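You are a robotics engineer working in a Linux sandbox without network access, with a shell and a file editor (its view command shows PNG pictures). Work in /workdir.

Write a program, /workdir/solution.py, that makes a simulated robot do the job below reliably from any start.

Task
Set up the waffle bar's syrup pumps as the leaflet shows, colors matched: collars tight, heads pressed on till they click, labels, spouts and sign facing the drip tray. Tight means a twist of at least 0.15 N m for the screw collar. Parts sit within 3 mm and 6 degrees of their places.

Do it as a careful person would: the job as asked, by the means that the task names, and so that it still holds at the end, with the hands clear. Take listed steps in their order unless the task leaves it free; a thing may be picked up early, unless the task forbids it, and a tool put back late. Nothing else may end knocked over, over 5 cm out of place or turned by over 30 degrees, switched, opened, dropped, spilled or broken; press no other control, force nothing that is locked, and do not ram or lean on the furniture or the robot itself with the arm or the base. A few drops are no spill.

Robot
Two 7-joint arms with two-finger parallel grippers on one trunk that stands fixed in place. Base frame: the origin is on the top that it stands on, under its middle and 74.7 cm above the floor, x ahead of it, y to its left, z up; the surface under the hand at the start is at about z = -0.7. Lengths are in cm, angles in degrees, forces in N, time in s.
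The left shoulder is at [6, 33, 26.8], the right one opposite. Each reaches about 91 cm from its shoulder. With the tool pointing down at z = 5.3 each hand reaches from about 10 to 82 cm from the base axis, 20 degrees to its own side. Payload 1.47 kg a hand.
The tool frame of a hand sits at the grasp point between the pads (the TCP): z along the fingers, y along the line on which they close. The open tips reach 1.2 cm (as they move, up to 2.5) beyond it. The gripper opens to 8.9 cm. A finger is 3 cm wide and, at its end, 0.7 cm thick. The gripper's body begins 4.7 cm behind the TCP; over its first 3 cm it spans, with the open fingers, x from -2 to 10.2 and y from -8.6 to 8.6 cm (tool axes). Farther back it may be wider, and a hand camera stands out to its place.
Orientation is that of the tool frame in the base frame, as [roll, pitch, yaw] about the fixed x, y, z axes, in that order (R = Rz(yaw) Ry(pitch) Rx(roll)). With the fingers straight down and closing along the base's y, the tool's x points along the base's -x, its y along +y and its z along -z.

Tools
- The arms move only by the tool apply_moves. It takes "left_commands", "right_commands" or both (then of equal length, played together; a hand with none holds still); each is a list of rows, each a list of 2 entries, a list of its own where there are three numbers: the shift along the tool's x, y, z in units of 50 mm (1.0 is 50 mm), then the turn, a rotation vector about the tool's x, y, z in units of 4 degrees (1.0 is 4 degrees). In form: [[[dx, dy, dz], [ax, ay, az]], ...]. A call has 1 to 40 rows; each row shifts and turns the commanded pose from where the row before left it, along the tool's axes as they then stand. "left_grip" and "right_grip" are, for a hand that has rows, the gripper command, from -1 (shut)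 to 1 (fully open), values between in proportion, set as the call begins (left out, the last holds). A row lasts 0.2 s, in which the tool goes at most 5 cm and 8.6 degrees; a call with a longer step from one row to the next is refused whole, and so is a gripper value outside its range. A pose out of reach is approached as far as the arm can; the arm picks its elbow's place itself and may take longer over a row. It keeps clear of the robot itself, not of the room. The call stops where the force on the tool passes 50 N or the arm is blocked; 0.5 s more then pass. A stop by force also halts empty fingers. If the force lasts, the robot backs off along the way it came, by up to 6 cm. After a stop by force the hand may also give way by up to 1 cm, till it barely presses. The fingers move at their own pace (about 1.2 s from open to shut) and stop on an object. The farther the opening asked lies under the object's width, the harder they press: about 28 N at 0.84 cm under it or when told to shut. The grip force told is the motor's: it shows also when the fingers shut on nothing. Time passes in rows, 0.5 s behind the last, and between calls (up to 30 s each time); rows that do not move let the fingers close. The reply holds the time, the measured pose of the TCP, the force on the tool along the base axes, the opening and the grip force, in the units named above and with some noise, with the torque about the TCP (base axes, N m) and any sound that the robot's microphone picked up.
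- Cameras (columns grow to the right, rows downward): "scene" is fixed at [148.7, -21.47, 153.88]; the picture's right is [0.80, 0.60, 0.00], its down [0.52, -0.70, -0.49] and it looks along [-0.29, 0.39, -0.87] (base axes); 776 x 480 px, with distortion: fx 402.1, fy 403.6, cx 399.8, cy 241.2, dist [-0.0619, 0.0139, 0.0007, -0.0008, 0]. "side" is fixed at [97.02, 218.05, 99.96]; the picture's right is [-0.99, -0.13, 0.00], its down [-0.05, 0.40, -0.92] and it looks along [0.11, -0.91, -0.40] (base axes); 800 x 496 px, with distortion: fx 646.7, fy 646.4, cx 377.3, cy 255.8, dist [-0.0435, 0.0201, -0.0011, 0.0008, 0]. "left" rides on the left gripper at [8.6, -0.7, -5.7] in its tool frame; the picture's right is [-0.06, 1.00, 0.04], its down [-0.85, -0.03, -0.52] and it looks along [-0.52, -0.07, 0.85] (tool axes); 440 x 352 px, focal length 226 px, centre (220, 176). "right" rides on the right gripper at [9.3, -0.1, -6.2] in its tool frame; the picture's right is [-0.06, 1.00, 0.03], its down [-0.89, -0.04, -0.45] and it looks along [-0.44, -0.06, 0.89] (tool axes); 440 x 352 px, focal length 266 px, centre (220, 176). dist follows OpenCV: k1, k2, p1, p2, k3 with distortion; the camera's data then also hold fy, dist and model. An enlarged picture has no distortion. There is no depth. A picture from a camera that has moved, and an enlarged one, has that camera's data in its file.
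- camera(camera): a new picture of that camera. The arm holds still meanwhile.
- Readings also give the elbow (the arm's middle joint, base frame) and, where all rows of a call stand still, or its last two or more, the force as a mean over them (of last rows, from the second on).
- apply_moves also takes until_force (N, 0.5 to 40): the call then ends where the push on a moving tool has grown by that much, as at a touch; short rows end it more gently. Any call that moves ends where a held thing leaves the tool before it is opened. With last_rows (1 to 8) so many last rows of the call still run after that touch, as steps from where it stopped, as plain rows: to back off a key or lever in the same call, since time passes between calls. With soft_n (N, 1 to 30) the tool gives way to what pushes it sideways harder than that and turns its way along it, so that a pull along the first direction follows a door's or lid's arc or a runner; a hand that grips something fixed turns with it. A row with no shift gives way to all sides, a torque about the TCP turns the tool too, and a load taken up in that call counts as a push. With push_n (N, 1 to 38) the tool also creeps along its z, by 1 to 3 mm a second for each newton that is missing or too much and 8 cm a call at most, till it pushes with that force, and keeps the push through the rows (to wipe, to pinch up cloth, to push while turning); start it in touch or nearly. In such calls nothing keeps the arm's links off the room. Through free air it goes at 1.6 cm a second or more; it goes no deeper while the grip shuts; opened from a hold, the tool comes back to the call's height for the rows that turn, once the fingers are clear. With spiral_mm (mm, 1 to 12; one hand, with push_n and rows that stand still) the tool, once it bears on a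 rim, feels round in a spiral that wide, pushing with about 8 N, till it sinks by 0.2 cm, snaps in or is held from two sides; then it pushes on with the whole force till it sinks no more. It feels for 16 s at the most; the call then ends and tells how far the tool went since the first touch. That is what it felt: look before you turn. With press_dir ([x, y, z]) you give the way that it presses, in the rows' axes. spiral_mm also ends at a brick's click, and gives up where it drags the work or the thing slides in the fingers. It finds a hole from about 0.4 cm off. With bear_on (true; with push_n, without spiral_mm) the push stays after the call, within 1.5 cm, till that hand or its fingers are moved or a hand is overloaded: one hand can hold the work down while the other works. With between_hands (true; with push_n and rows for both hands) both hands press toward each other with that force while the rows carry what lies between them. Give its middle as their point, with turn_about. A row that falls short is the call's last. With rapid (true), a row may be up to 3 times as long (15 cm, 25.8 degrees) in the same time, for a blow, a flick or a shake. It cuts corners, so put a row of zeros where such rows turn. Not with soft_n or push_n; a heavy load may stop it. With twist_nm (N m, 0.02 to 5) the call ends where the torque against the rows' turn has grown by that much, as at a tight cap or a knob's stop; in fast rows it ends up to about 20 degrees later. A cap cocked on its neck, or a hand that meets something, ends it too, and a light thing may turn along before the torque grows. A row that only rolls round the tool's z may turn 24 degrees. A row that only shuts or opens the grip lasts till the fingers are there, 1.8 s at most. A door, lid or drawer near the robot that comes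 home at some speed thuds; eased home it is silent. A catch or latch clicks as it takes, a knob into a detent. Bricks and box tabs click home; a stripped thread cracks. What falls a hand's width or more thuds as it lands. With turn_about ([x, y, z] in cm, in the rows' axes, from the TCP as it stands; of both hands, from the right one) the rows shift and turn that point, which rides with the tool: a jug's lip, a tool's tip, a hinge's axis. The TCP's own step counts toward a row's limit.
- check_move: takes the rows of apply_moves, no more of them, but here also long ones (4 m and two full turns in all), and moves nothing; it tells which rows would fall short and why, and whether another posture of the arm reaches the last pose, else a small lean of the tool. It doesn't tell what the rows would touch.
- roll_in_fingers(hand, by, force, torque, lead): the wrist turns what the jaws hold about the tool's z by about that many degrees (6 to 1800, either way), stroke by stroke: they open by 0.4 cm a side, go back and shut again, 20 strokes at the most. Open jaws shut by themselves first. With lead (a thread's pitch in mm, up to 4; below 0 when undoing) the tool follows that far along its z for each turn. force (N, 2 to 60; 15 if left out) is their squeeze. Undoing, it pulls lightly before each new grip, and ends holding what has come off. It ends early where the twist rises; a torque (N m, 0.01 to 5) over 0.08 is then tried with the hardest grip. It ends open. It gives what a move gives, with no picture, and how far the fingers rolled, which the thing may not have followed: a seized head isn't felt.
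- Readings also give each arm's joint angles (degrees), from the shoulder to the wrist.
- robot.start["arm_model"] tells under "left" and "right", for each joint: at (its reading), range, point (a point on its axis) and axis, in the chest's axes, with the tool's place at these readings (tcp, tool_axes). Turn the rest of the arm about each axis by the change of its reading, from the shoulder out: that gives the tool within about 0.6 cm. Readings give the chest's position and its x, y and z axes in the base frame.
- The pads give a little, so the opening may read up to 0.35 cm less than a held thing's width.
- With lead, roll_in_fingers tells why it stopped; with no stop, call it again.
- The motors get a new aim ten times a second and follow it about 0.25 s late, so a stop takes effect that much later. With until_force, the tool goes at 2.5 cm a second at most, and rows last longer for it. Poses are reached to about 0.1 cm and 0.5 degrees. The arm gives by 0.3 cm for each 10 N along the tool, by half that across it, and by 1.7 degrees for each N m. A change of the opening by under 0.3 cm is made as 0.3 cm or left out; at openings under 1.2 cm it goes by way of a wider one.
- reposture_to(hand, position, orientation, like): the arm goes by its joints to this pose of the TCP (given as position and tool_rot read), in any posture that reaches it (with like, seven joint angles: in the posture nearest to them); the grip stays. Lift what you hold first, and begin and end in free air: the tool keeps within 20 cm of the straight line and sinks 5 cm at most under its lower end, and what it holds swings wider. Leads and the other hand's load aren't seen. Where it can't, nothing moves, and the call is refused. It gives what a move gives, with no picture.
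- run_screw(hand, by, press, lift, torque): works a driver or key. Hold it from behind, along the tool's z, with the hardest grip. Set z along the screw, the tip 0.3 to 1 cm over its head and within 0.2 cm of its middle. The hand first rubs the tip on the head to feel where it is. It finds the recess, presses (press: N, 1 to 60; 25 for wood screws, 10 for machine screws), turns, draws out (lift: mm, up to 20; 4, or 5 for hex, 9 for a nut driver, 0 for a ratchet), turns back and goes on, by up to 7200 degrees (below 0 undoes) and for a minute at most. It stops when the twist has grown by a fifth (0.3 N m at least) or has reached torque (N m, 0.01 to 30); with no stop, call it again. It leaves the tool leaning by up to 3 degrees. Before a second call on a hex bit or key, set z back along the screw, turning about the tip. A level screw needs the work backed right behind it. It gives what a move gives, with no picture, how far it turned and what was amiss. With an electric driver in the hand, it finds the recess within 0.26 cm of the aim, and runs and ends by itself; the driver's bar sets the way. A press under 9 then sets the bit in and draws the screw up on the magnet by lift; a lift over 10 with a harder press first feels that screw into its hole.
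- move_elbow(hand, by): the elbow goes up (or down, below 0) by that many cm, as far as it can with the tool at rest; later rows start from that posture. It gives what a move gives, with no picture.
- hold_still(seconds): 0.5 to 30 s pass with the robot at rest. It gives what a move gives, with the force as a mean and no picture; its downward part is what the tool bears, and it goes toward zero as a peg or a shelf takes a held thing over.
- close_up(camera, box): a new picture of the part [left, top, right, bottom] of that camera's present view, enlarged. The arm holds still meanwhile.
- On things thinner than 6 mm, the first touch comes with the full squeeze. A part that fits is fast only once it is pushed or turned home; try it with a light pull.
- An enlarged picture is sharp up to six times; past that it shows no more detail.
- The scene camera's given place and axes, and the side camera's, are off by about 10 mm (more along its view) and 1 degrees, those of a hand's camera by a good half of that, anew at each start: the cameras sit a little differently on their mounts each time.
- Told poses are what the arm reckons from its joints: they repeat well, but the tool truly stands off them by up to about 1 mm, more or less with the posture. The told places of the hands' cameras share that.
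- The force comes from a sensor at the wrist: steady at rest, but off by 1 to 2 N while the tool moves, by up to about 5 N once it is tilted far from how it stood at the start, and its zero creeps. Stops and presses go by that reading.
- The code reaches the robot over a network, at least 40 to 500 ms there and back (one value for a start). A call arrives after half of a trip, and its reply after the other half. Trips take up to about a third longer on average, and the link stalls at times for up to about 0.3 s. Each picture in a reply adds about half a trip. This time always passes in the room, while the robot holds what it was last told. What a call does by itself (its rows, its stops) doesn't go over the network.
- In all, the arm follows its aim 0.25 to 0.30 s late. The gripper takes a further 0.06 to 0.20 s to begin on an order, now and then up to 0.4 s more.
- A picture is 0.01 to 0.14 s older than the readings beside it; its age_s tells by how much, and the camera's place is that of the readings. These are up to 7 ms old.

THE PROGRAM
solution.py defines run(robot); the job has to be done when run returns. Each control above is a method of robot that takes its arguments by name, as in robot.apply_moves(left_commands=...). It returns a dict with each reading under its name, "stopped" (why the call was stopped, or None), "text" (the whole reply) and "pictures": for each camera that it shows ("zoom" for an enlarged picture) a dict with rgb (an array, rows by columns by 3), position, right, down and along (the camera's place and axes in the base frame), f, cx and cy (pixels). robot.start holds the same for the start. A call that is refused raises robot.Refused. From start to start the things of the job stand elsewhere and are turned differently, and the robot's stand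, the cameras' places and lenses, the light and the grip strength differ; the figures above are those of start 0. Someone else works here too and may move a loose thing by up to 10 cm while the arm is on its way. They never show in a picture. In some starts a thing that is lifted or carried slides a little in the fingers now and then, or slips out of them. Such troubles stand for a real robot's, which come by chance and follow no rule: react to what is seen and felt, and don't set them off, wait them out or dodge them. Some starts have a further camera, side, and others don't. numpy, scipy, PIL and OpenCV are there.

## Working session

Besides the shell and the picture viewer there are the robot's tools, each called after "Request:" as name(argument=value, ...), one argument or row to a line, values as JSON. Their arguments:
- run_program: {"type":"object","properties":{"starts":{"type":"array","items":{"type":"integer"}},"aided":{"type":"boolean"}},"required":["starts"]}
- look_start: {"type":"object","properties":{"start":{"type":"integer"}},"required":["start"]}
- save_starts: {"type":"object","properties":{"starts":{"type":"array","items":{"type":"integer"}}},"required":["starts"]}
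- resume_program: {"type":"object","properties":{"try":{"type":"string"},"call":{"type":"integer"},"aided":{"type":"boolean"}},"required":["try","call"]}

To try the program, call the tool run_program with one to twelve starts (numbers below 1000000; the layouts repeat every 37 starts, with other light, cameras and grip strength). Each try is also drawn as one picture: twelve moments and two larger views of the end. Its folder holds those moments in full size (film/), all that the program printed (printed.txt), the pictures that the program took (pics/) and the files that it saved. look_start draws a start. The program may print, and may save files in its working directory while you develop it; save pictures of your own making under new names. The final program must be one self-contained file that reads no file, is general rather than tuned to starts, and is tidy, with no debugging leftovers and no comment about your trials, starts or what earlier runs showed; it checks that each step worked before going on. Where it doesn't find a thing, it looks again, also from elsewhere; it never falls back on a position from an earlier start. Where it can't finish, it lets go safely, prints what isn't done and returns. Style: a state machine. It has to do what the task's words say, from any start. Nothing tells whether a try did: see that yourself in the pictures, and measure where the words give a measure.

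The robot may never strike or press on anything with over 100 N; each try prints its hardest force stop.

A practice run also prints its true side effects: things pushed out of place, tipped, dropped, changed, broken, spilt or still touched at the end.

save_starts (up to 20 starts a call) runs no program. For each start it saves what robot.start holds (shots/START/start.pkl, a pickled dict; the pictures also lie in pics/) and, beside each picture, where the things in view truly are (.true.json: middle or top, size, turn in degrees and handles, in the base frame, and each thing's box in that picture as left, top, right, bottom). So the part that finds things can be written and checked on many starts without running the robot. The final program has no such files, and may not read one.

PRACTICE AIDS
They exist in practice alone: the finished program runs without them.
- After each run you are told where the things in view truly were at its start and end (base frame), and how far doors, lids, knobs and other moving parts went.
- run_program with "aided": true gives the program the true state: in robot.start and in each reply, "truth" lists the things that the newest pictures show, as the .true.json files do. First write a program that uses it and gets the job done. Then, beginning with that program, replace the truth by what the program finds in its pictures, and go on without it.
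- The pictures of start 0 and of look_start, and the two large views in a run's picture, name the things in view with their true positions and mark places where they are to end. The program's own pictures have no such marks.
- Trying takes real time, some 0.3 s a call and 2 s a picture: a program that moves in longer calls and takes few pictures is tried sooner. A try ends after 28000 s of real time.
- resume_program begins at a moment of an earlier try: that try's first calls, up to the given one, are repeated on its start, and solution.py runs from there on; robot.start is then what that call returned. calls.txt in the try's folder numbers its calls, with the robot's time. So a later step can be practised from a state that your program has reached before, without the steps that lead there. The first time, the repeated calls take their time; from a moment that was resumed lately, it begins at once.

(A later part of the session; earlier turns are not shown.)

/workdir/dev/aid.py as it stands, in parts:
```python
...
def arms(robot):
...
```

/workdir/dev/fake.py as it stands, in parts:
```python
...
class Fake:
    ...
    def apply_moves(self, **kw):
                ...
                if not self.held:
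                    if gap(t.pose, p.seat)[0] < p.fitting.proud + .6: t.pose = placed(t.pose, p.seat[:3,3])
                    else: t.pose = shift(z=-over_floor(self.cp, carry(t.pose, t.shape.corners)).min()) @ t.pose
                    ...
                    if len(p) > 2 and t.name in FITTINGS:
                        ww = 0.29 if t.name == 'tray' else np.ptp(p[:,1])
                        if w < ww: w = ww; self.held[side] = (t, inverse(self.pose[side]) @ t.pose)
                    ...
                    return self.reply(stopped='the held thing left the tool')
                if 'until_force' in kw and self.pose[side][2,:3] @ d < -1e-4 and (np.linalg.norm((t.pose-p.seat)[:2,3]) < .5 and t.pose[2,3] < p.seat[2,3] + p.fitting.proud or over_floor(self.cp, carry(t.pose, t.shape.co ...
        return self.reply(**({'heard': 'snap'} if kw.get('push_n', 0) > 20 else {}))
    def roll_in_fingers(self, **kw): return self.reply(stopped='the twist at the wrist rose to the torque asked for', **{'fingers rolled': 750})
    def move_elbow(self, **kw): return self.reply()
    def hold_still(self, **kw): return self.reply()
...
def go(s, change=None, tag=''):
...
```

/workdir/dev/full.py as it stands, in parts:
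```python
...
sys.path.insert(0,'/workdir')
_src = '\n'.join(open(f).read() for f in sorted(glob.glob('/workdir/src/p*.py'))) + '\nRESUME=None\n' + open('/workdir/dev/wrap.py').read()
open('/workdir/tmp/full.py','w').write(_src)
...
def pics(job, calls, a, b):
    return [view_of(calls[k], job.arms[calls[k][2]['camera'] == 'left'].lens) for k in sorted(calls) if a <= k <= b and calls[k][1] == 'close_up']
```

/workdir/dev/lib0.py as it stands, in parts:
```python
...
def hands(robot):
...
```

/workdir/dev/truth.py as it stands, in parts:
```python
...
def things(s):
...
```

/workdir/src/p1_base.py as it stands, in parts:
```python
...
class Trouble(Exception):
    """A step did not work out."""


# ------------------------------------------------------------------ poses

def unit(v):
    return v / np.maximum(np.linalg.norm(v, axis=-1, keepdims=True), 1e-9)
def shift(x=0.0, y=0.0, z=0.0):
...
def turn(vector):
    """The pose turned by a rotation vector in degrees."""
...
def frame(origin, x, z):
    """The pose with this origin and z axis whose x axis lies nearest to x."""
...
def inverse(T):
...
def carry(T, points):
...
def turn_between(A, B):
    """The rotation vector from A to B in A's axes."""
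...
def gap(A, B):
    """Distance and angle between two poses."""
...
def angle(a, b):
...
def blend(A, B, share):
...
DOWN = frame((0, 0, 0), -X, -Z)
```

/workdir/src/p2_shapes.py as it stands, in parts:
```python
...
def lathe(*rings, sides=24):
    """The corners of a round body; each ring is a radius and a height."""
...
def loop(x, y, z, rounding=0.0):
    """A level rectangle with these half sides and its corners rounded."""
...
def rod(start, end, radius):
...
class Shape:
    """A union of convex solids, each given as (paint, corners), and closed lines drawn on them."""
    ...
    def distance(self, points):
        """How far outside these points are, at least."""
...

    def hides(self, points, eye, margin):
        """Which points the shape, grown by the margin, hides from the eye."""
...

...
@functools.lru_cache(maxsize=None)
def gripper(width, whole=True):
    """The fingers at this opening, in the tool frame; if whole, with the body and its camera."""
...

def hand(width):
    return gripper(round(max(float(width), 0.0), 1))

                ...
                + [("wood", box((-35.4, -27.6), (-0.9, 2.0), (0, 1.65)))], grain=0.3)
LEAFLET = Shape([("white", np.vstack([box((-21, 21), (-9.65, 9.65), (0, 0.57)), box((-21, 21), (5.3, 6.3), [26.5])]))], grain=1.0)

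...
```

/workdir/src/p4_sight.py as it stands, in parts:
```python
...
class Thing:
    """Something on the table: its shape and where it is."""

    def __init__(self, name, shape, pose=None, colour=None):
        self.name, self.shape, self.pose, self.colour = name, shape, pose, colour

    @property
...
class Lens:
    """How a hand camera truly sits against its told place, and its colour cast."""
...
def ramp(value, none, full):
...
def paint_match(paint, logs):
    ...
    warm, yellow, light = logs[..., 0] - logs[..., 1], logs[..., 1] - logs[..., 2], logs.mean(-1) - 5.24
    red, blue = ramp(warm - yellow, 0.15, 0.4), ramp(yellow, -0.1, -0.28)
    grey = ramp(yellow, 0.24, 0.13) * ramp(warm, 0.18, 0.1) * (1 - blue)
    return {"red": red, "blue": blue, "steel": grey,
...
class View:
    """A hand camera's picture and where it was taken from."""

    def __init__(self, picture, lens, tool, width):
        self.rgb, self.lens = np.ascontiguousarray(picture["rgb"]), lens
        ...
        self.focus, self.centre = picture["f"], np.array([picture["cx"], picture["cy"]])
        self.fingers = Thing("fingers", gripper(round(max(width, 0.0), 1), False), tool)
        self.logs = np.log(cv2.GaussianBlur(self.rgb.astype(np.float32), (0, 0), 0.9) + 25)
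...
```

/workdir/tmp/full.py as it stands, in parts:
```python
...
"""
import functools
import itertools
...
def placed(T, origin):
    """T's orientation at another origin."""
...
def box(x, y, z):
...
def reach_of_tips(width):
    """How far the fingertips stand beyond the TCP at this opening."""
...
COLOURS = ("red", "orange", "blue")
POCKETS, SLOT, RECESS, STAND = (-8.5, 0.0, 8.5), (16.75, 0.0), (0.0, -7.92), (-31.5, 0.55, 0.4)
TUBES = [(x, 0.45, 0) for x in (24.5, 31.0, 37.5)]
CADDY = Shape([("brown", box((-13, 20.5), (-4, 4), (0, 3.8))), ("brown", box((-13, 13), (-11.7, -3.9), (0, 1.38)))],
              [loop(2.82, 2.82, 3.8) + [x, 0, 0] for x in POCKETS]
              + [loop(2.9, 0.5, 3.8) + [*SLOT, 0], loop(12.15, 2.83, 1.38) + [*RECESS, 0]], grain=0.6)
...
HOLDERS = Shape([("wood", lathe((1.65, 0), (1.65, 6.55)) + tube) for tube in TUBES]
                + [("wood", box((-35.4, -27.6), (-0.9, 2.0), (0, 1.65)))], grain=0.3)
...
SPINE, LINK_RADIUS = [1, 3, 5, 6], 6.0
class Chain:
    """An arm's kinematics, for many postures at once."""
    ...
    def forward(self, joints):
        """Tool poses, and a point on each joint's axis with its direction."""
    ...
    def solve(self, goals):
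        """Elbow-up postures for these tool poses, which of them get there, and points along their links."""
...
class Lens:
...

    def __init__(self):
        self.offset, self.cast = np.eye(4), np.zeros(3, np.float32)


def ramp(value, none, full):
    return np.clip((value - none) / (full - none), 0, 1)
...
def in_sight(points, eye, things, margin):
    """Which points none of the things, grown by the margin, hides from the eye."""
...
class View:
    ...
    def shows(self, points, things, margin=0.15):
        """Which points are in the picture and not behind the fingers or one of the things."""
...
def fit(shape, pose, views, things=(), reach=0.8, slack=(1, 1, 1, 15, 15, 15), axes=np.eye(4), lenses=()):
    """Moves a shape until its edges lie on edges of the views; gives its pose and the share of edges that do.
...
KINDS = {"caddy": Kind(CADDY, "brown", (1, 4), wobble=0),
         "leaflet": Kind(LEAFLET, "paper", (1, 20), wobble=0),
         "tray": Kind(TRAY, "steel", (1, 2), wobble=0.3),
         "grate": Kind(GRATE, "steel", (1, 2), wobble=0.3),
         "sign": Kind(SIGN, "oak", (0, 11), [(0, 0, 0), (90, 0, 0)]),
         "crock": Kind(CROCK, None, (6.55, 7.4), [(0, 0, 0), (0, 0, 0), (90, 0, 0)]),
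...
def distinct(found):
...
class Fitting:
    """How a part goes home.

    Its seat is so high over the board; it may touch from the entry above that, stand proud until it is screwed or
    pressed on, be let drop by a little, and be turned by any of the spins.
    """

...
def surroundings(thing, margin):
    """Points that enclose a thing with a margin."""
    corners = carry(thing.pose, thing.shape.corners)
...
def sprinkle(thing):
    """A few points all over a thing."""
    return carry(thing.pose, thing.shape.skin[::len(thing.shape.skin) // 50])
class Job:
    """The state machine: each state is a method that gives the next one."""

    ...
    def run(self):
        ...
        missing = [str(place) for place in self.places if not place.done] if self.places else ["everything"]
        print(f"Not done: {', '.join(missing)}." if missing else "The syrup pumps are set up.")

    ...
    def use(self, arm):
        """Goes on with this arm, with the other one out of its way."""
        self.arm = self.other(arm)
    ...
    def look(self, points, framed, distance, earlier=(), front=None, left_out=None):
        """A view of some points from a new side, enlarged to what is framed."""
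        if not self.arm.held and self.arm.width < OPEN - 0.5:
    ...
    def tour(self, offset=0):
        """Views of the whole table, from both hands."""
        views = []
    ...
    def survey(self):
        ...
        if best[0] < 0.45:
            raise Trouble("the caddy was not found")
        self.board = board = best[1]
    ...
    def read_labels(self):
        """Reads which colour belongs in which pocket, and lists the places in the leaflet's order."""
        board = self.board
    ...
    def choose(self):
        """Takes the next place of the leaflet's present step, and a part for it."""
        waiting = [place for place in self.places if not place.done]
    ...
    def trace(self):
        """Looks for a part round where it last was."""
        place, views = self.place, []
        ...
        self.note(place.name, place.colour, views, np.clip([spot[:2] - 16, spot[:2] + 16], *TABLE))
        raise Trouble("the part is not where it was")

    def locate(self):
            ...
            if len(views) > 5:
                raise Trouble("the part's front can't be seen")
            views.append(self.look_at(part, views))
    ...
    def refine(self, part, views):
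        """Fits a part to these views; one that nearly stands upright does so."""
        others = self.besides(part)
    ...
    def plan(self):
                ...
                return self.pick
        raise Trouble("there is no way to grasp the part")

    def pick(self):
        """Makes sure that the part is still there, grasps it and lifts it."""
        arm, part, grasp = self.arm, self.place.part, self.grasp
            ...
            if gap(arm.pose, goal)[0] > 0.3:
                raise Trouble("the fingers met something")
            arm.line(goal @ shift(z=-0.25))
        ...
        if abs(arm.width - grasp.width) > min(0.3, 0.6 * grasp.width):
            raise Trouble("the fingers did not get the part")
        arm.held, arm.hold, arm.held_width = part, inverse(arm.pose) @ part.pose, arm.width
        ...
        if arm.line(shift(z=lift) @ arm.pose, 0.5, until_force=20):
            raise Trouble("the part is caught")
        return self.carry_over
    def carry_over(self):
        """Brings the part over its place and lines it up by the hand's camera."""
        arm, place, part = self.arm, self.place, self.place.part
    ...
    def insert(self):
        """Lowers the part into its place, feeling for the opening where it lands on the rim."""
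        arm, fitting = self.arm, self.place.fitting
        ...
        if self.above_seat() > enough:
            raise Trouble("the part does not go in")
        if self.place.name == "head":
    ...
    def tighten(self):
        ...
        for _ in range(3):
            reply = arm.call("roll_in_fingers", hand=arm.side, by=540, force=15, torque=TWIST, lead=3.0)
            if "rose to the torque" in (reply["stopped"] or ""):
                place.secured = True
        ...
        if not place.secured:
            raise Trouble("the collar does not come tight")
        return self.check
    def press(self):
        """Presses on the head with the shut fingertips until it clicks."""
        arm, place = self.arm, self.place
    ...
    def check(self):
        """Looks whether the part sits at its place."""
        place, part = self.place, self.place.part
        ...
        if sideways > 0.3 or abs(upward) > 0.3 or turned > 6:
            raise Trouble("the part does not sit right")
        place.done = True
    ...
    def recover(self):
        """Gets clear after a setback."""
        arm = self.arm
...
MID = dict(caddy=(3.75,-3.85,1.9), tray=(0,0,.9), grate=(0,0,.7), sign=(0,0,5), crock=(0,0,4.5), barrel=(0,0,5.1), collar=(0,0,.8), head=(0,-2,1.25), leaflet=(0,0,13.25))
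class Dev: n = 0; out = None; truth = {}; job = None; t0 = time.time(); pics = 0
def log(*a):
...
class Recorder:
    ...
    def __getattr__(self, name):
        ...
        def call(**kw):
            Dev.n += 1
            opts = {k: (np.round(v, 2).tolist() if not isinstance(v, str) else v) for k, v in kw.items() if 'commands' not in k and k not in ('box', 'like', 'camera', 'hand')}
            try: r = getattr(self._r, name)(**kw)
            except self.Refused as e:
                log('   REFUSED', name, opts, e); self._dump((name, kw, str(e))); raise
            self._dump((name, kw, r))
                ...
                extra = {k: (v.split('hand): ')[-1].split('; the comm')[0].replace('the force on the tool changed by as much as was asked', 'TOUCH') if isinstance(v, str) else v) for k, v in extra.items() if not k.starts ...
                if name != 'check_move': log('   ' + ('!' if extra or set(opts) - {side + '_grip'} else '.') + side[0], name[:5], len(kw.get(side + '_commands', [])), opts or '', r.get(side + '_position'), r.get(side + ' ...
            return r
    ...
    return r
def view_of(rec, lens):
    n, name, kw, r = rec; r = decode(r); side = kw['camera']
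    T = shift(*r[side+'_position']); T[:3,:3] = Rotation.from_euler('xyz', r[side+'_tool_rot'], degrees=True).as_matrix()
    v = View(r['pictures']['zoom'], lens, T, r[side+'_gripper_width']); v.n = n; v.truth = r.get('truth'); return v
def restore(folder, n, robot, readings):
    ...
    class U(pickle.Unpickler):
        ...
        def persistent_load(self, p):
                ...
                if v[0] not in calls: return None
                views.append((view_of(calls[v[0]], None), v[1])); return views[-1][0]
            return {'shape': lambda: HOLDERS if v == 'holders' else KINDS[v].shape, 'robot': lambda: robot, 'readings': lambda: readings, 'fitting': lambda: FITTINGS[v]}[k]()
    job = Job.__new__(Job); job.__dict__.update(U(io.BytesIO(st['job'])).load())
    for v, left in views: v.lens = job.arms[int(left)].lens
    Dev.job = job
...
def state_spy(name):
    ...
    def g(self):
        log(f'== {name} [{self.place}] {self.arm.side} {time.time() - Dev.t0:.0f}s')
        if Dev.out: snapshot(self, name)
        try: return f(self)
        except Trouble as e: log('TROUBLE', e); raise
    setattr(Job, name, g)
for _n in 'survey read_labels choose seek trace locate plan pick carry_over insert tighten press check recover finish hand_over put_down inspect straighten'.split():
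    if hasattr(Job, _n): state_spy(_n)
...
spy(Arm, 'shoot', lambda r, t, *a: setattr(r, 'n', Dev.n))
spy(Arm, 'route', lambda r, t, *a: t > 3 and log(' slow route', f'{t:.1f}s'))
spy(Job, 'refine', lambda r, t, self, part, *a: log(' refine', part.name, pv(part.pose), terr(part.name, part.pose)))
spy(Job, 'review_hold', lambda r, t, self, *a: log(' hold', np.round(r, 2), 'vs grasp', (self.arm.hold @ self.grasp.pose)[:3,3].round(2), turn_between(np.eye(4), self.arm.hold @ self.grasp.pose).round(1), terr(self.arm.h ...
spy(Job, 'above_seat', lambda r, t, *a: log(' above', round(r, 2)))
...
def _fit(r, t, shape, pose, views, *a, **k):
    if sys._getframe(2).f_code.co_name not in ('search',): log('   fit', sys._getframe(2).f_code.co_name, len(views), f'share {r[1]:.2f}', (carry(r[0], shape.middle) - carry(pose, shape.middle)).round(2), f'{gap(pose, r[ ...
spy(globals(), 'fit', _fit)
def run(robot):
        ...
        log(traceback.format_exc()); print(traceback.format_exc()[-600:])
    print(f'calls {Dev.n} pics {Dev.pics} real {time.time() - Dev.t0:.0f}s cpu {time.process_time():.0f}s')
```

```bash
cd /workdir && mkdir -p old && cp -r src old/src_v1
python - <<'E'
import re
p='src/p2_shapes.py'; s=open(p).read()
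s=s.replace('''LEAFLET = Shape(''','''PEDESTAL = Shape([("vague", lathe((7, -27), (7, 2), sides=12))], [loop(1, 1, 0)], grain=1.5)
LEAFLET = Shape(''')
s=s.replace('''    def hides(self, points, eye, margin):''','''    def stray(self, A, B):
        """How far its corners get apart between two poses."""
        return np.linalg.norm(carry(A, self.corners) - carry(B, self.corners), axis=1).max()

    def hides(self, points, eye, margin):''')
open(p,'w').write(s)
p='src/p4_sight.py'; s=open(p).read()
s=s.replace('''    red, blue = ramp(warm - yellow, 0.15, 0.4), ramp(yellow, -0.1, -0.28)
''','''    blue = ramp(yellow, -0.1, -0.28) * ramp(warm, 0.3, 0.1)
    red = ramp(warm - yellow, 0.15, 0.4) * ramp(warm, 0.1, 0.3)
''')
s=s.replace('''    """Something on the table: its shape and where it is."""

    def __init__(self, name, shape, pose=None, colour=None):
        self.name, self.shape, self.pose, self.colour = name, shape, pose, colour
''','''    """Something on the table: its shape, where it is, and whether that is in doubt."""

    def __init__(self, name, shape, pose, colour=None, doubtful=False):
        self.name, self.shape, self.pose, self.colour, self.doubtful = name, shape, pose, colour, doubtful
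''')
open(p,'w').write(s)
E
cat > src/p6_move.py <<'E'


# ------------------------------------------------------------------ moving

OPEN, CRUISE = 8.9, 11.5
PICTURE = np.array([440, 352])
STILL = [[0, 0, 0], [0, 0, 0]]
RISES = (0, 4, 9, 15, 22)


class Obstacles:
    """The table, the board and the things to keep clear of."""

    def __init__(self, board, things):
        self.board, self.things = board, things
        self.cloud = np.vstack([carry(thing.pose, thing.shape.skin) for thing in things])
        self.tree = cKDTree(self.cloud)

    def room(self, shape, pose, most=2.0):
        """How far a shape stays from the things."""
        corners = carry(pose, shape.corners)
        near = self.cloud[((self.cloud > corners.min(0) - most) & (self.cloud < corners.max(0) + most)).all(1)]
        return shape.distance(carry(inverse(pose), near)).min(initial=most)

    def headroom(self, shape, pose):
        """How far a shape stays from the board and the table."""
        return over_floor(self.board, carry(pose, shape.corners)).min()

    def link_room(self, spines):
        """How far arms stay from everything; each is given by a chain of points along its links."""
        beads = np.stack([spines[:, k] * (1 - share) + spines[:, k + 1] * share
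                          for k in range(3) for share in (0.25, 0.5, 0.75, 1)][1:])
        apart = np.minimum(self.tree.query(beads, distance_upper_bound=15)[0], beads[..., 2] - self.board[2, 3])
        return apart.min(0) - LINK_RADIUS


def why_stopped(reply):
    return reply.get("stopped") or next((key for key in reply if "out of reach" in key), None)


class Arm:
    """One arm with its gripper and camera; both arms share the readings."""

    def __init__(self, robot, side, readings):
        self.robot, self.side, self.readings = robot, side, readings
        self.chain = Chain(readings["arm_model"][side], readings["chest position"], readings["chest axes"])
        self.shoulder, self.aim = self.chain.points[0], self.pose
        self.outward = np.sign(self.shoulder[1])
        picture = readings["pictures"][side]
        self.mount = inverse(self.pose) @ frame(picture["position"], picture["right"], picture["along"])
        self.focus, self.lens = picture["f"], Lens()
        self.held, self.hold, self.held_width, self.heard = None, None, 0.0, ""

    def reading(self, name):
        return np.array(self.readings[f"{self.side}_{name}"])

    @property
    def pose(self):
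        T = shift(*self.reading("position"))
        T[:3, :3] = Rotation.from_euler("xyz", self.reading("tool_rot"), degrees=True).as_matrix()
        return T

    @property
    def width(self):
        return float(self.reading("gripper_width"))

    def body(self):
        """The links and the gripper, as things."""
        spine = self.chain.forward(self.reading("joint angles")[None])[1][0, SPINE]
        links = Shape([("vague", rod(a, b, LINK_RADIUS)) for a, b in zip(spine, spine[1:])], [spine], grain=2.5)
        return [Thing("links", links, np.eye(4)), Thing("hand", hand(self.width), self.pose)]

    def call(self, control, aim=None, **arguments):
        """Calls the robot, keeping its readings, its commanded pose and its sounds; what is held has to stay held."""
        reply = getattr(self.robot, control)(**arguments)
        self.readings.update(reply)
        self.aim = self.pose if aim is None or why_stopped(reply) else aim
        self.heard += str(reply.get("heard") or "")
        if self.held:
            self.held.pose = self.pose @ self.hold
            if "left the tool" in str(why_stopped(reply)) or self.width < max(self.held_width - 1.1, self.held_width * 0.4):
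                self.held = None
                raise Trouble("the part slipped out of the fingers")
        return reply

    def rows(self, rows, aim=None, **options):
        return why_stopped(self.call("apply_moves", aim, **{f"{self.side}_commands": rows}, **options))

    def line(self, goal, step=2.0, **options):
        """Moves straight to a pose in rows of about this step; gives why it was stopped, if it was."""
        length, swing = gap(self.aim, goal)
        poses = [blend(self.aim, goal, share) for share in np.linspace(0, 1, int(max(length / step, swing / 6)) + 2)]
        for first in range(0, len(poses) - 1, 40):
            leg = poses[first:first + 41]
            rows = [[list((inverse(a) @ b)[:3, 3] / 5), list(turn_between(a, b) / 4)] for a, b in zip(leg, leg[1:])]
            stopped = self.rows(rows, leg[-1], **options)
            if stopped:
                return stopped
        return None

    def swing(self, goal, joints):
        """Moves to a pose by the joints; gives why it was stopped, if it was."""
        roll, yaw = np.degrees(np.arctan2([goal[2, 1], goal[1, 0]], [goal[2, 2], goal[0, 0]]))
        return why_stopped(self.call("reposture_to", goal, hand=self.side, position=list(goal[:3, 3]), like=list(joints),
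                                     orientation=[roll, angle(goal[:3, 0], Z) - 90, yaw]))

    def grip(self, width):
        self.rows([STILL], self.aim, **{f"{self.side}_grip": float(np.clip(2 * width / OPEN - 1, -1, 1))})

    def bodies(self, pose):
        return [(hand(self.width), pose)] + ([(self.held.shape, pose @ self.hold)] if self.held else [])

    def room(self, obstacles, pose):
        """How far the gripper and what it holds would stay from the things."""
        return min(obstacles.room(*body) for body in self.bodies(pose))

    def height(self, obstacles, pose):
        """How far the gripper and what it holds would stay over the board."""
        return min(carry(at, shape.corners)[:, 2].min() for shape, at in self.bodies(pose)) - obstacles.board[2, 3]

    def can_swing(self, obstacles, start, end):
        """Whether the joints can go straight from one posture to another, high over all that may lie about."""
        poses, points, _ = self.chain.forward(np.linspace(start, end, int(np.abs((end - start) * [3, 3, 2, 3, 2, 2, 1]).max() / 10) + 2))
        return (obstacles.link_room(points[:, SPINE]).min() > 0
                and all(self.height(obstacles, pose) > CRUISE - 1.2 for pose in poses)
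                and all(self.room(obstacles, pose) > 1.2 for pose in poses))

    def routes(self, goal, obstacles):
        """Ways to a pose, the shortest first: the poses and postures to swing through between rising and sinking."""
        ends = [shift(z=max(CRUISE - self.height(obstacles, pose), 0) + rise) @ pose for pose in (self.aim, goal) for rise in RISES]
        bends = [shift(x, y * self.outward, 36) @ turn(spin * Z) @ DOWN for x, y in ((48, 30), (54, 5)) for spin in (180, 90, -90)]
        poses, count = ends + bends, len(RISES)
        joints, reached, _ = self.chain.solve(poses)
        joints[:count, 6] += 360 * np.round((self.reading("joint angles")[6] - joints[:count, 6]) / 360)
        if not reached[0]:
            joints[0], reached[0] = self.reading("joint angles"), True
        usable = [k for k, pose in enumerate(poses) if reached[k] and self.room(obstacles, pose) > 1.2]
        pairs = sorted(((a, b) for a in usable for b in usable if a < count <= b < 2 * count), key=sum)
        free = functools.lru_cache(maxsize=None)(lambda a, b: self.can_swing(obstacles, joints[a], joints[b]))
        for way in pairs + [(a, bend, b) for a, b in pairs for bend in usable if bend >= 2 * count]:
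            if all(map(free, way, way[1:])):
                yield [(poses[k], joints[k]) for k in way]

    def travel(self, goal, obstacles):
        """Goes to a pose: straight up, over by the joints, and gently down."""
        for (top, _), *swings in itertools.islice(self.routes(goal, obstacles), 3):
            stopped = gap(top, self.aim)[0] > 0.3 and self.line(top)
            try:
                for pose, joints in swings:
                    stopped = stopped or self.swing(pose, joints)
            except self.robot.Refused:
                continue
            stopped = stopped or gap(goal, self.aim)[0] > 0.01 and self.line(goal, 0.5, until_force=10)
            if stopped:
                raise Trouble(f"the {self.side} arm did not get there: {stopped}")
            return
        raise NoWay(f"the {self.side} arm has no free way")

    def facing(self, eye):
        """The tool's pose that puts the camera at this pose."""
        return eye @ inverse(self.mount)

    def shoot(self, points=None):
        """A view from the hand's camera, enlarged on these points."""
        low, high = np.zeros(2), PICTURE
        if points is not None:
            seen = carry(inverse(self.pose @ self.mount @ self.lens.offset), points)
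            pixels = np.clip(PICTURE / 2 + self.focus * seen[:, :2] / np.maximum(seen[:, 2:], 1), 0, PICTURE)
            half = PICTURE / 2 * max(np.max(np.ptp(pixels, axis=0) / PICTURE), 0.25)
            middle = np.clip((pixels.min(0) + pixels.max(0)) / 2, half, PICTURE - half)
            low, high = middle - half, middle + half
        picture = self.call("close_up", self.aim, camera=self.side, box=[round(float(v), 2) for v in (*low, *high)])["pictures"]["zoom"]
        return View(picture, self.lens, self.mount, self.width)
E
python - <<'E'
p='/workdir/src/p4_sight.py'; s=open(p).read()
s=s.replace("def __init__(self, picture, lens, tool, width):","def __init__(self, picture, lens, mount, width):")
s=s.replace("""gripper(round(max(width, 0.0), 1), False), tool)""","""hand(width, whole=False), self.told @ inverse(mount))""")
open(p,'w').write(s)
p='/workdir/src/p2_shapes.py'; s=open(p).read()
s=s.replace('''def hand(width):
    return gripper(round(max(float(width), 0.0), 1))''','''def hand(width, whole=True):
    return gripper(round(max(float(width), 0.0), 1), whole)''').replace("def gripper(width, whole=True):","def gripper(width, whole):")
open(p,'w').write(s)
p='/workdir/src/p1_base.py'; s=open(p).read()
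s=s.replace('''    """A step did not work out."""
''','''    """A step did not work out."""


class NoWay(Trouble):
    """An arm can't get to a pose."""
''')
open(p,'w').write(s)
E
```

```text
(no output)
```

```bash
cd /workdir && python - <<'E'
p='/workdir/src/p6_move.py'; s=open(p).read()
s=s.replace('''        roll, yaw = np.degrees(np.arctan2([goal[2, 1], goal[1, 0]], [goal[2, 2], goal[0, 0]]))
''','').replace('''orientation=[roll, angle(goal[:3, 0], Z) - 90, yaw]))''','''orientation=list(Rotation.from_matrix(goal[:3, :3]).as_euler("xyz", degrees=True))))''')
open(p,'w').write(s)
E
cat > src/p7_plan.py <<'E'


# ------------------------------------------------------------------ planning

class Grasp:
    """A way to hold a part: the tool's pose in the part's frame, the width between the pads, and how poor a hold it is."""

    def __init__(self, pose, width, cost):
        self.pose, self.width, self.cost = pose, width, cost


def pinches(tips, width, tilt=0, cost=0.0, spins=(0, 180), about=np.eye(4)):
    """Grasps that close along y with the fingertips at a point, come from above tilted toward x, and are spun about z."""
    tool = shift(*tips) @ turn(tilt * Y) @ DOWN @ shift(z=-reach_of_tips(width))
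    return [Grasp(turn(spin * Z) @ about @ tool @ turn(flip * Z), width, cost) for spin in spins for flip in (0, 180)]


def tilted_pinches(middle, width, depths, tilts, spins, about=np.eye(4)):
    """Pinches round a point at several tilts and depths; the deep ones along the part's axis are the best."""
    return [grasp for tilt in tilts for k, depth in enumerate(depths)
            for grasp in pinches(middle - depth * turn(tilt * Y)[:3, 2], width, tilt,
                                 min(abs(tilt), 180 - abs(tilt)) / 15 + 0.7 * k, spins, about)]


ALL_ROUND = range(0, 360, 15)
ACROSS = turn(90 * Z)
GRASPS = {
    "tray": [g for x in (0, 1, -1, 2, -2, 3.5, -3.5) for g in pinches((x, 2.56, 0.8), 0.29, cost=abs(x))],
    "grate": [g for x in (0, 1, -1, 2, -2, 3, -3, 4.5, -4.5) for g in pinches((x, 0, 0.7), 5.4, cost=abs(x) / 2, spins=[0])],
    "crock": tilted_pinches(5.4 * Z, 5.4, (1.0, 0.3), (0, 15, 30, 45, 60), (0, 90, 180, 270)),
    "barrel": [g for tilt in (0, 20, 35, 45, 55, 65, 75) for k, x in enumerate((-0.4, -0.2, 0.0) if tilt else [0])
               for g in pinches((x, 0, 7.1 + 1.35 * np.sin(np.radians(tilt))), 1.4, tilt, 0.8 * k, ALL_ROUND)],
    "collar": tilted_pinches(0.8 * Z, 3.73, (0.45, 0.2), (0, 20, 45, 70), ALL_ROUND),
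    "head": tilted_pinches(1.95 * Z, 2.78, (1.0, 0.5), (0, 20, -20, 45, -45, 70), [0], ACROSS)
            + [g for side in (20, -20) for g in pinches(0.95 * Z, 2.78, cost=1.5, spins=[90 + side])],
    "sign": tilted_pinches(8.5 * Z, 0.8, (1.8, 0.8), (0, 20, 45), (0, 180))
            + tilted_pinches(7.5 * Z, 5.6, (-0.3, -0.8, -1.1), (45, 60), (0, 180), ACROSS),
}
PASSES = {
    "tray": [g for x in (5, -5, 7, -7) for g in pinches((x, 0, 0.4), 5.4, cost=abs(x), spins=[0]) + pinches((x, 0, 1.2), 5.4, 180, abs(x), [0])],
    "grate": [g for x in (3, -3, 6, -6) for g in pinches((x, 0, 0.4), 5.4, cost=abs(x), spins=[0]) + pinches((x, 0, 1.1), 5.4, 180, abs(x), [0])],
    "crock": tilted_pinches(1.8 * Z, 5.4, (1.0, 0.3), (90, 120, 150, 180), (0, 90, 180, 270)),
    "barrel": tilted_pinches(4.6 * Z, 1.6, (0.5, 0.2), (90, 110, 135), ALL_ROUND),
    "collar": tilted_pinches(0.8 * Z, 3.73, (0.4, 0.1), (90, 110, 135, 160, 180), ALL_ROUND),
    "head": tilted_pinches(0.6 * Z, 1.85, (0.5, 0.1), (160, 180), ALL_ROUND)
            + tilted_pinches(-0.2 * Z, 1.85, (0.6, 0.3), (90, 115, 140), ALL_ROUND),
}
MEETING = shift(48, 0, 40)
NOTHING = (np.inf, None, None)


def cheaper(one, other):
    return other if other[0] < one[0] else one


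def strain(arm, poses, obstacles):
    """How awkward these tool poses are for an arm: endless where it can't take them."""
    joints, reached, spines = arm.chain.solve(poses)
    room = obstacles.link_room(spines)
    lean = angle(np.array(poses)[:, :3, 2], -Z)
    cost = ((lean / 45) ** 2 + 2 * ramp(np.abs(joints[:, 6]), 140, 170) + 2 * ramp(joints[:, 3], 55, 36)
            + 2 * ramp(joints[:, 3], 160, 175) + 3 * ramp(room, 4, 0) + 2 * ramp(np.abs(joints[:, 4]), 70, 140))
    return np.where(reached & (room > 0) & (np.abs(joints[:, 6]) < 168) & (np.abs(joints[:, 5]) > 12), cost, np.inf)


def strain_up_to(rise, arm, poses, obstacles):
    """The worse strain of these poses and of those so far over them."""
    return strain(arm, poses + [shift(z=rise) @ pose for pose in poses], obstacles).reshape(2, -1).max(0)


def squeeze(obstacles, pose, width, way):
    """How tight a fit it is all along the way to open round something of this width, and how wide to open."""
    best = (np.inf, width + 1)
    if obstacles.headroom(hand(width), pose) > 0.15:
        for play, cost in ((2.2, 0.0), (1.4, 0.4), (0.7, 1.5)):
            if cost < best[0]:
                room = min([obstacles.room(hand(width), pose)] + [obstacles.room(hand(width + play), step @ pose) for step in way])
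                best = min(best, (cost + 3 * ramp(room, 0.6, 0.0) if room > 0 else np.inf, width + play))
    return best


def back_along(pose):
    return [shift(*-distance * pose[:3, 2]) for distance in (0, 1.5, 3.5)]


def plan_place(arm, hold, width, place, obstacles):
    """The cost, the part's spin and the opening of the best way to set a held part at its place."""
    fitting, best = place.fitting, NOTHING
    tools = [place.seat @ shift(z=fitting.drop) @ turn(spin * Z) @ inverse(hold) for spin in fitting.spins]
    if angle(tools[0][:3, 2], -Z) < 88:
        costs = strain_up_to(fitting.entry + 6, arm, tools, obstacles)
        for i in np.argsort(costs):
            if costs[i] < best[0]:
                tight, opening = squeeze(obstacles, tools[i], width, back_along(tools[i]))
                best = cheaper(best, (costs[i] + tight, fitting.spins[i], opening))
    return best


def plan_meeting(giver, taker, hold, width, place, obstacles):
    """The cost, the part's pose and the taker's grasp of a way to hand a part over so that it can be set at its place."""
    givers = Obstacles(np.eye(4), [Thing("hand", hand(width + play, whole), inverse(hold)) for play, whole in ((0, False), (1.2, True))])
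    takes = (take for take in sorted(GRASPS[place.name], key=lambda grasp: grasp.cost)
             if angle(take.pose[:3, 2], hold[2, :3]) > 80
             and all(givers.room(hand(take.width + play), take.pose) > 0.2 for play in (0, 1.4)))
    turns = [turn(yaw * Z) @ frame((0, 0, 0), X, taker.outward * Y) @ turn((spin + 7) * Z) for yaw in (-25, 0, 25) for spin in range(0, 360, 30)]
    for take in itertools.islice(takes, 4):
        rest = take.cost + plan_place(taker, inverse(take.pose), take.width, place, obstacles)[0]
        if rest < np.inf:
            poses = [MEETING @ each @ inverse(frame(take.pose[:3, 3], hold[1, :3] + 0.1 * hold[0, :3], hold[2, :3] - take.pose[:3, 2])) for each in turns]
            costs = (strain(giver, [pose @ inverse(hold) for pose in poses], obstacles)
                     + strain(taker, [pose @ take.pose for pose in poses], obstacles))
            if costs.min() < np.inf:
                return rest + costs.min() / 10, poses[costs.argmin()], take
    return NOTHING


def plan_pick(arm, part, grasps, obstacles, failed, then):
    """The cost, the grasp and the opening of the best way to pick up a part, unlike the tool poses that failed.

    then(grasp) tells what the rest costs.
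    """
    grasps = [grasp for grasp in grasps if angle((part.pose @ grasp.pose)[:3, 2], -Z) < 66
              and obstacles.headroom(hand(grasp.width), part.pose @ grasp.pose) > 0.15]
    tools, picks, best = [part.pose @ grasp.pose for grasp in grasps], [], NOTHING
    if not grasps:
        return best
    costs = strain_up_to(CRUISE, arm, tools, obstacles)
    costs += [grasp.cost + abs(angle(tool[:3, 1], Z) - 90) / 15 for grasp, tool in zip(grasps, tools)]
    costs += [3 * sum(gap(tool, miss)[0] < 1 and abs(tool[:3, 1] @ miss[:3, 1]) > 0.9 for miss in failed) for tool in tools]
    for i in np.argsort(costs)[:np.isfinite(costs).sum()]:
        if len(picks) < 24:
            tight, opening = squeeze(obstacles, tools[i], grasps[i].width, back_along(tools[i]) + [shift(z=2), shift(z=5)])
            picks += [(costs[i] + tight, grasps[i], opening)] * bool(tight < np.inf)
    for cost, grasp, opening in sorted(picks, key=lambda pick: pick[0]):
        if cost < best[0]:
            best = cheaper(best, (cost + then(grasp), grasp, opening))
    return best


def eye_at(target, bearing, height, distance):
    """A camera that looks at a target along a bearing, from so many degrees above it."""
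    return shift(*target) @ turn(bearing * Z) @ turn((height - 90) * Y) @ frame(distance * Z, Y, -Z)


def plan_looks(arm, points, distance, obstacles, screens, earlier, front):
    """Tool poses from which the camera sees these points past the screens, and from another side than in the earlier views."""
    target = (points.min(0) + points.max(0)) / 2
    eyes = [eye_at(target, bearing, height, distance + more)
            for bearing in range(0, 360, 20) for height in (42, 54, 66, 80) for more in (0, 3, 9)]
    tools = [arm.facing(eye) for eye in eyes]
    places = np.array(eyes)[:, :3, 3] - target
    costs = 0.5 * strain(arm, tools, obstacles) + np.linalg.norm(places, axis=1) / 7 + 1.5 * ramp(angle(places, Z), 45, 10)
    costs += [gap(arm.aim, tool)[1] / 150 for tool in tools]
    costs += sum(5 * ramp(angle(places, view.pose[:3, 3] - target), 65, 0) for view in earlier)
    if front is not None:
        costs += angle(places, front) / 12
    best = [(np.inf, None)] * 4
    for i in np.argsort(costs):
        if costs[i] < best[-1][0] and arm.height(obstacles, tools[i]) > CRUISE and arm.room(obstacles, tools[i]) > 1.9:
            hidden = 1 - in_sight(points, eyes[i][:3, 3], screens, 0.0).mean()
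            best = sorted(best + [(costs[i] + 6 * hidden, tools[i])], key=lambda way: way[0])[:-1]
    return [tool for _, tool in best if tool is not None]
E
cat > src/p8_job.py <<'E'


# ------------------------------------------------------------------ the workplace

class Fitting:
    """How a part goes home.

    Its seat is so high over the board. It may touch from the entry above that, is in once it is no higher than snug,
    may be let drop by a little, and may be turned by any of the spins.
    """

    def __init__(self, height, entry, snug, drop=0.0, spins=(0,)):
        self.height, self.entry, self.snug, self.drop, self.spins = height, entry, snug, drop, spins


FITTINGS = {"tray": Fitting(0.7, 0.7, 0.42, spins=(0, 180)),
            "grate": Fitting(1.9, 0.6, 0.52, drop=0.45, spins=(0, 180)),
            "crock": Fitting(1.2, 2.6, 0.6),
            "barrel": Fitting(3.6, 6.6, 0.6, spins=ALL_ROUND),
            "collar": Fitting(9.3, 4.5, 1.0, spins=ALL_ROUND),
            "head": Fitting(12.35, 1.45, 1.15),
            "sign": Fitting(1.8, 2.0, 0.6)}
STOCK = [("sign", None, 1), ("grate", None, 1), ("tray", None, 1),
         *((name, colour, 1) for name in ("crock", "head") for colour in COLOURS), ("collar", None, 3), ("barrel", None, 3)]
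TABLE = np.array([(18, -66), (82, 70)])
SURVEY = [(38, 46, 42, -8, 80), (48, 22, 32, -90, 60), (70, 6, 30, 180, 55), (60, 14, 42, 180, 85),
          (58, 42, 42, 180, 80), (46, 42, 42, 180, 80), (40, -2, 32, 0, 72), (38, 22, 42, 8, 80)]
SURE, TRIES, TWIST = 0.15, 7, 0.25


class Place:
    """Where in the caddy one part has to end, and the place that it sits on."""

    def __init__(self, name, caddy, spot, colour=None, base=None):
        self.name, self.caddy, self.base, self.fitting = name, caddy, base, FITTINGS[name]
        self.title, self.colour = f"{colour} pump's {name}" if colour else name, None if KINDS[name].paint else colour
        self.spot = shift(*spot, self.fitting.height)
        self.part, self.secured, self.done, self.tries, self.failed = None, False, False, 0, []

    @property
    def seat(self):
        seat = self.caddy.pose @ self.spot
        if self.base and self.base.done:
            seat[:2, 3] = carry(self.base.part.pose, self.base.part.shape.corners[:, 2].max() * Z)[:2]
        return seat

    def misfit(self):
        """How far the part is off this place: sideways, up or down, and turned."""
        shape, pose, seat = self.part.shape, self.part.pose, self.seat
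        turned = angle(pose[:3, 2], Z)
        if self.fitting.spins is not ALL_ROUND:
            turned = min(gap(seat @ turn(spin * Z), pose)[1] for spin in self.fitting.spins)
        return (np.linalg.norm((self.part.middle - carry(seat, shape.middle))[:2]),
                np.abs(carry(pose, shape.corners) - carry(seat, shape.corners))[:, 2].max(), turned)

    def holds(self, proud=0.35):
        """Whether the part sits here, no higher than this."""
        return bool(np.all(np.array(self.misfit()) < (0.45, proud, 5.5)))


def surroundings(thing, margin):
    """Points that enclose a thing with a margin."""
    corners = carry(thing.pose, thing.shape.corners)
    return np.vstack([corners + margin * way for way in (X, -X, Y, -Y)])


def sprinkle(thing):
    """A few points all over a thing."""
    return carry(thing.pose, thing.shape.skin[::len(thing.shape.skin) // 50])


class Workplace:
    """The arms and what is known to stand on the table, with the means to get about and to look."""

    def __init__(self, robot):
        readings = dict(robot.start)
        self.robot, self.arms = robot, [Arm(robot, side, readings) for side in ("right", "left")]
        self.arm, self.board, self.caddy = self.arms[0], shift(42, 0, 0) @ turn(90 * Z), None
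        self.things, self.ghosts, self.places, self.views = [], [], [], []

    def other(self, arm):
        return self.arms[arm is self.arms[0]]

    def besides(self, *left_out, arms=True):
        """The known things but for these, the arms' pedestals, and the other arm."""
        return ([thing for thing in self.things if thing not in left_out] + (self.other(self.arm).body() if arms else [])
                + [Thing("pedestal", PEDESTAL, shift(*arm.shoulder)) for arm in self.arms])

    def obstacles(self, *left_out, arms=True):
        return Obstacles(self.board, self.besides(self.arm.held, *left_out, arms=arms))

    def travel(self, *poses):
        """Goes to the first of these poses that there is a way to."""
        for pose in poses:
            with contextlib.suppress(NoWay):
                return self.arm.travel(pose, self.obstacles())
        raise NoWay(f"the {self.arm.side} arm has no free way")

    def park(self):
        rests = [shift(36, 58 * self.arm.outward, z) @ turn(spin * Z) @ DOWN for z in (30, 40) for spin in (-90, 90)]
        if min(gap(self.arm.aim, rest)[0] for rest in rests) > 3:
            self.travel(*sorted(rests, key=lambda rest: sum(gap(self.arm.aim, rest))))

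    def use(self, arm):
        """Goes on with this arm, with the other one out of its way."""
        self.arm = self.other(arm)
        self.park()
        self.arm = arm

    def nearer(self, point):
        return self.arms[int(point[1] > -4 * self.arm.outward)]

    def look(self, points, framed, distance, earlier=(), front=None, subject=None):
        """A view of some points from a new side, enlarged to what is framed."""
        if not self.arm.held and self.arm.width < OPEN - 0.5:
            self.arm.line(shift(z=max(CRUISE - self.arm.height(self.obstacles(), self.arm.aim), 0)) @ self.arm.aim)
            self.arm.grip(OPEN)
        self.travel(*plan_looks(self.arm, points, distance, self.obstacles(), self.besides(subject, self.arm.held), earlier, front))
        return self.arm.shoot(framed)

    def look_at(self, thing, earlier, front=None):
        return self.look(sprinkle(thing), surroundings(thing, 4), 19 + 0.6 * thing.shape.radius, earlier, front, thing)

    def look_round(self, spot):
        """Three wide views of the table round a spot."""
        views = []
        while len(views) < 3:
            views.append(self.look(box((-8, 0, 8), (-8, 0, 8), [self.board[2, 3] + 2]) + [*spot, 0], None, 27, views))
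        return views

    def tour(self, offset):
        """Views of the whole table, from both hands."""
        views = []
        for arm in self.arms:
            self.use(arm)
            for x, y, z, bearing, height in SURVEY:
                with contextlib.suppress(NoWay):
                    self.travel(arm.facing(eye_at((x, (y + offset) * arm.outward, z), (bearing + 2 * offset) * arm.outward, height, 0)))
                    if arm.width < OPEN - 0.5:
                        arm.grip(OPEN)
                    views.append(arm.shoot())
        return views

    def calibrate(self, views):
        """Finds the caddy, and sets the cameras' places right by it and their colours by the board."""
        lenses, best = [arm.lens for arm in self.arms], NOTHING
        for lens in lenses:
            lens.reset()
        for _, pose in distinct(search("caddy", None, views, [], self.board, TABLE))[:4]:
            for lens in lenses:
                lens.reset()
            for reach in (3, 1.5, 1, 0.5):
                pose, share = fit(CADDY, pose, views, reach=reach, slack=(3, 3, 2, 0.01, 0.01, 5), lenses=lenses)
            best = cheaper(best, (1 - share, pose, [lens.offset for lens in lenses]))
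        if best[0] > 0.58:
            raise Trouble("the caddy was not found")
        self.board, self.caddy = best[1], Thing("caddy", CADDY, best[1])
        self.things = [self.caddy, Thing("holders", HOLDERS, self.board)]
        wood = carry(self.board, box(range(-37, 43, 2), range(-27, 5, 2), [0]))
        for lens, offset in zip(lenses, best[2]):
            lens.offset = offset
            colours = np.vstack([view.colours(wood[view.shows(wood, self.things)]) for view in views if view.lens is lens])
            lens.cast = np.float32(np.median(colours, 0) - np.log([225, 200, 150]))

    def lacking(self):
        """The sorts of parts of which some are not known, and how many."""
        known = [(thing.name, thing.colour) for thing in self.things]
        return [(name, colour, count - known.count((name, colour))) for name, colour, count in STOCK
                if known.count((name, colour)) < count]

    def note(self, name, colour, count, views, area, guesses=()):
        """Adds the likeliest things of a sort in these views to the known ones."""
        found = [(score * 0.6 ** sum(np.linalg.norm(ghost.middle - thing.middle) < 2.5 for ghost in self.ghosts if ghost.name == name), thing)
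                 for score, pose in search(name, colour, views, self.things, self.board, area, guesses)
                 for thing in [Thing(name, KINDS[name].shape, pose, colour, score < 1.3 * SURE)]]
        for score, thing in sorted(found, key=lambda each: -each[0]):
            alike = [known for known in self.things if known.name == name]
            if count and score > 0.5 * SURE and outside(alike, sprinkle(thing), 0.3).mean() > 0.75:
                self.things.append(thing)
                count -= 1

    def note_lacking(self, views, area):
        """Adds the parts that are lacking, as far as these views show them in their holders or in the area."""
        racks = {"barrel": [self.board @ shift(*tube) @ shift(z=0.3) for tube in TUBES], "sign": [self.board @ shift(*STAND)]}
        for name, colour, count in self.lacking():
            self.note(name, colour, count, views, area, racks.get(name, ()))

    def refine(self, part, views):
        """Fits a part to these views; one that nearly stands upright does so."""
        others, corners = self.besides(part), part.shape.corners
        pose, _ = fit(part.shape, part.pose, views, others, 0.4)
        upright = frame((0, 0, 0), pose[:3, 0], Z)
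        upright = placed(upright, carry(pose, part.shape.middle) - carry(upright, part.shape.middle))
        if part.shape.stray(pose, upright) < 0.14 + part.shape.radius / 120:
            pose, _ = fit(part.shape, upright, views, others, 0.3, (1, 1, 1, 0.01, 0.01, 15))
            lift = over_floor(self.board, carry(pose, corners)).min()
            pose = shift(z=-lift * (abs(lift) < 0.3)) @ pose
        part.pose = pose

    def examine(self, part, sure):
        """Looks closely at a part from several sides; one that isn't there is forgotten."""
        self.use(self.nearer(part.middle))
        for _ in range(2):
            self.views = views = []
            while len(views) < 3:
                views.append(self.look_at(part, views))
            spot, reach = part.middle, part.shape.radius + 1
            score, pose = search(part.name, part.colour, views, self.besides(part), self.board,
                                 [spot[:2] - reach, spot[:2] + reach], [part.pose])[0]
            if score < sure:
                break
            part.pose, part.doubtful = pose, False
            if np.linalg.norm(part.middle - spot) < 2.5:
                self.refine(part, views)
                return True
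        self.things.remove(part)
        self.ghosts.append(part)
        return False

    def follow_caddy(self, views, area=None):
        """Keeps track of the caddy, which may slide, and of what sits in it."""
        caddy, others = self.caddy, self.besides(self.caddy)
        poses = [caddy.pose] if area is None else [pose for _, pose in distinct(search("caddy", None, views, others, self.board, area, [caddy.pose]))[:4]]
        pose, share = max((fit(CADDY, shift(z=self.board[2, 3] - pose[2, 3]) @ pose, views, others, 0.8, (1, 1, 0.001, 0.01, 0.01, 3))
                           for pose in poses), key=lambda each: each[1])
        if share < 0.25:
            raise Trouble("the caddy is not where it was")
        if CADDY.stray(pose, caddy.pose) > 0.3 / len(views):
            move = pose @ inverse(caddy.pose)
            for thing in [caddy] + [place.part for place in self.places if place.done]:
                thing.pose = move @ thing.pose

    def review_hold(self):
        """Looks whether the part has slid in the fingers, and how."""
        arm, part = self.arm, self.arm.held
        view = arm.shoot(surroundings(part, 1.5))
        tool, tips = view.fingers.pose, shift(z=reach_of_tips(arm.width) - 0.6)
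        _, unmoved = fit(part.shape, tool @ arm.hold, [view], (), 0.2, (0.02, 0.02, 0.02, 0.2, 0.3, 0.3), tool)
        slides = [tips @ shift(x, 0, z) @ turn(tilt * Y) @ inverse(tips) for x in (0, -0.6, 0.6) for z in (0, 0.5) for tilt in (0, -10, 10)]
        pose, share = max((fit(part.shape, tool @ slide @ arm.hold, [view], (), 0.6, (0.2, 0.02, 0.2, 0.2, 4, 2), tool) for slide in slides),
                          key=lambda each: each[1])
        slid = share > 1.15 * unmoved + 0.03 and part.shape.stray(pose, tool @ arm.hold) > 0.15
        if slid:
            part.pose, arm.hold = pose, inverse(tool) @ pose
        return slid


# ------------------------------------------------------------------ the job

class Job(Workplace):
    """The state machine: each state is a method that gives the next one."""

    def __init__(self, robot):
        super().__init__(robot)
        self.place, self.grasp, self.opening, self.lie, self.goal = None, None, OPEN, None, None
        self.setbacks = self.tours = self.inspections = 0

    def run(self):
        state = self.survey
        while state:
            try:
                state = state()
            except (Trouble, self.robot.Refused, ValueError, LookupError) as trouble:
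                print(f"{self.place.title if self.place else 'survey'}: {trouble}")
                self.setbacks += 1
                if self.place:
                    self.place.tries += 1
                state = None if state == self.finish else self.finish if self.setbacks > 45 else self.recover
        missing = [place.title for place in self.places if not place.done] if self.places else ["everything"]
        print(f"Not done: {', '.join(missing)}." if missing else "The syrup pumps are set up.")

    def next_tour(self):
        self.tours += 1
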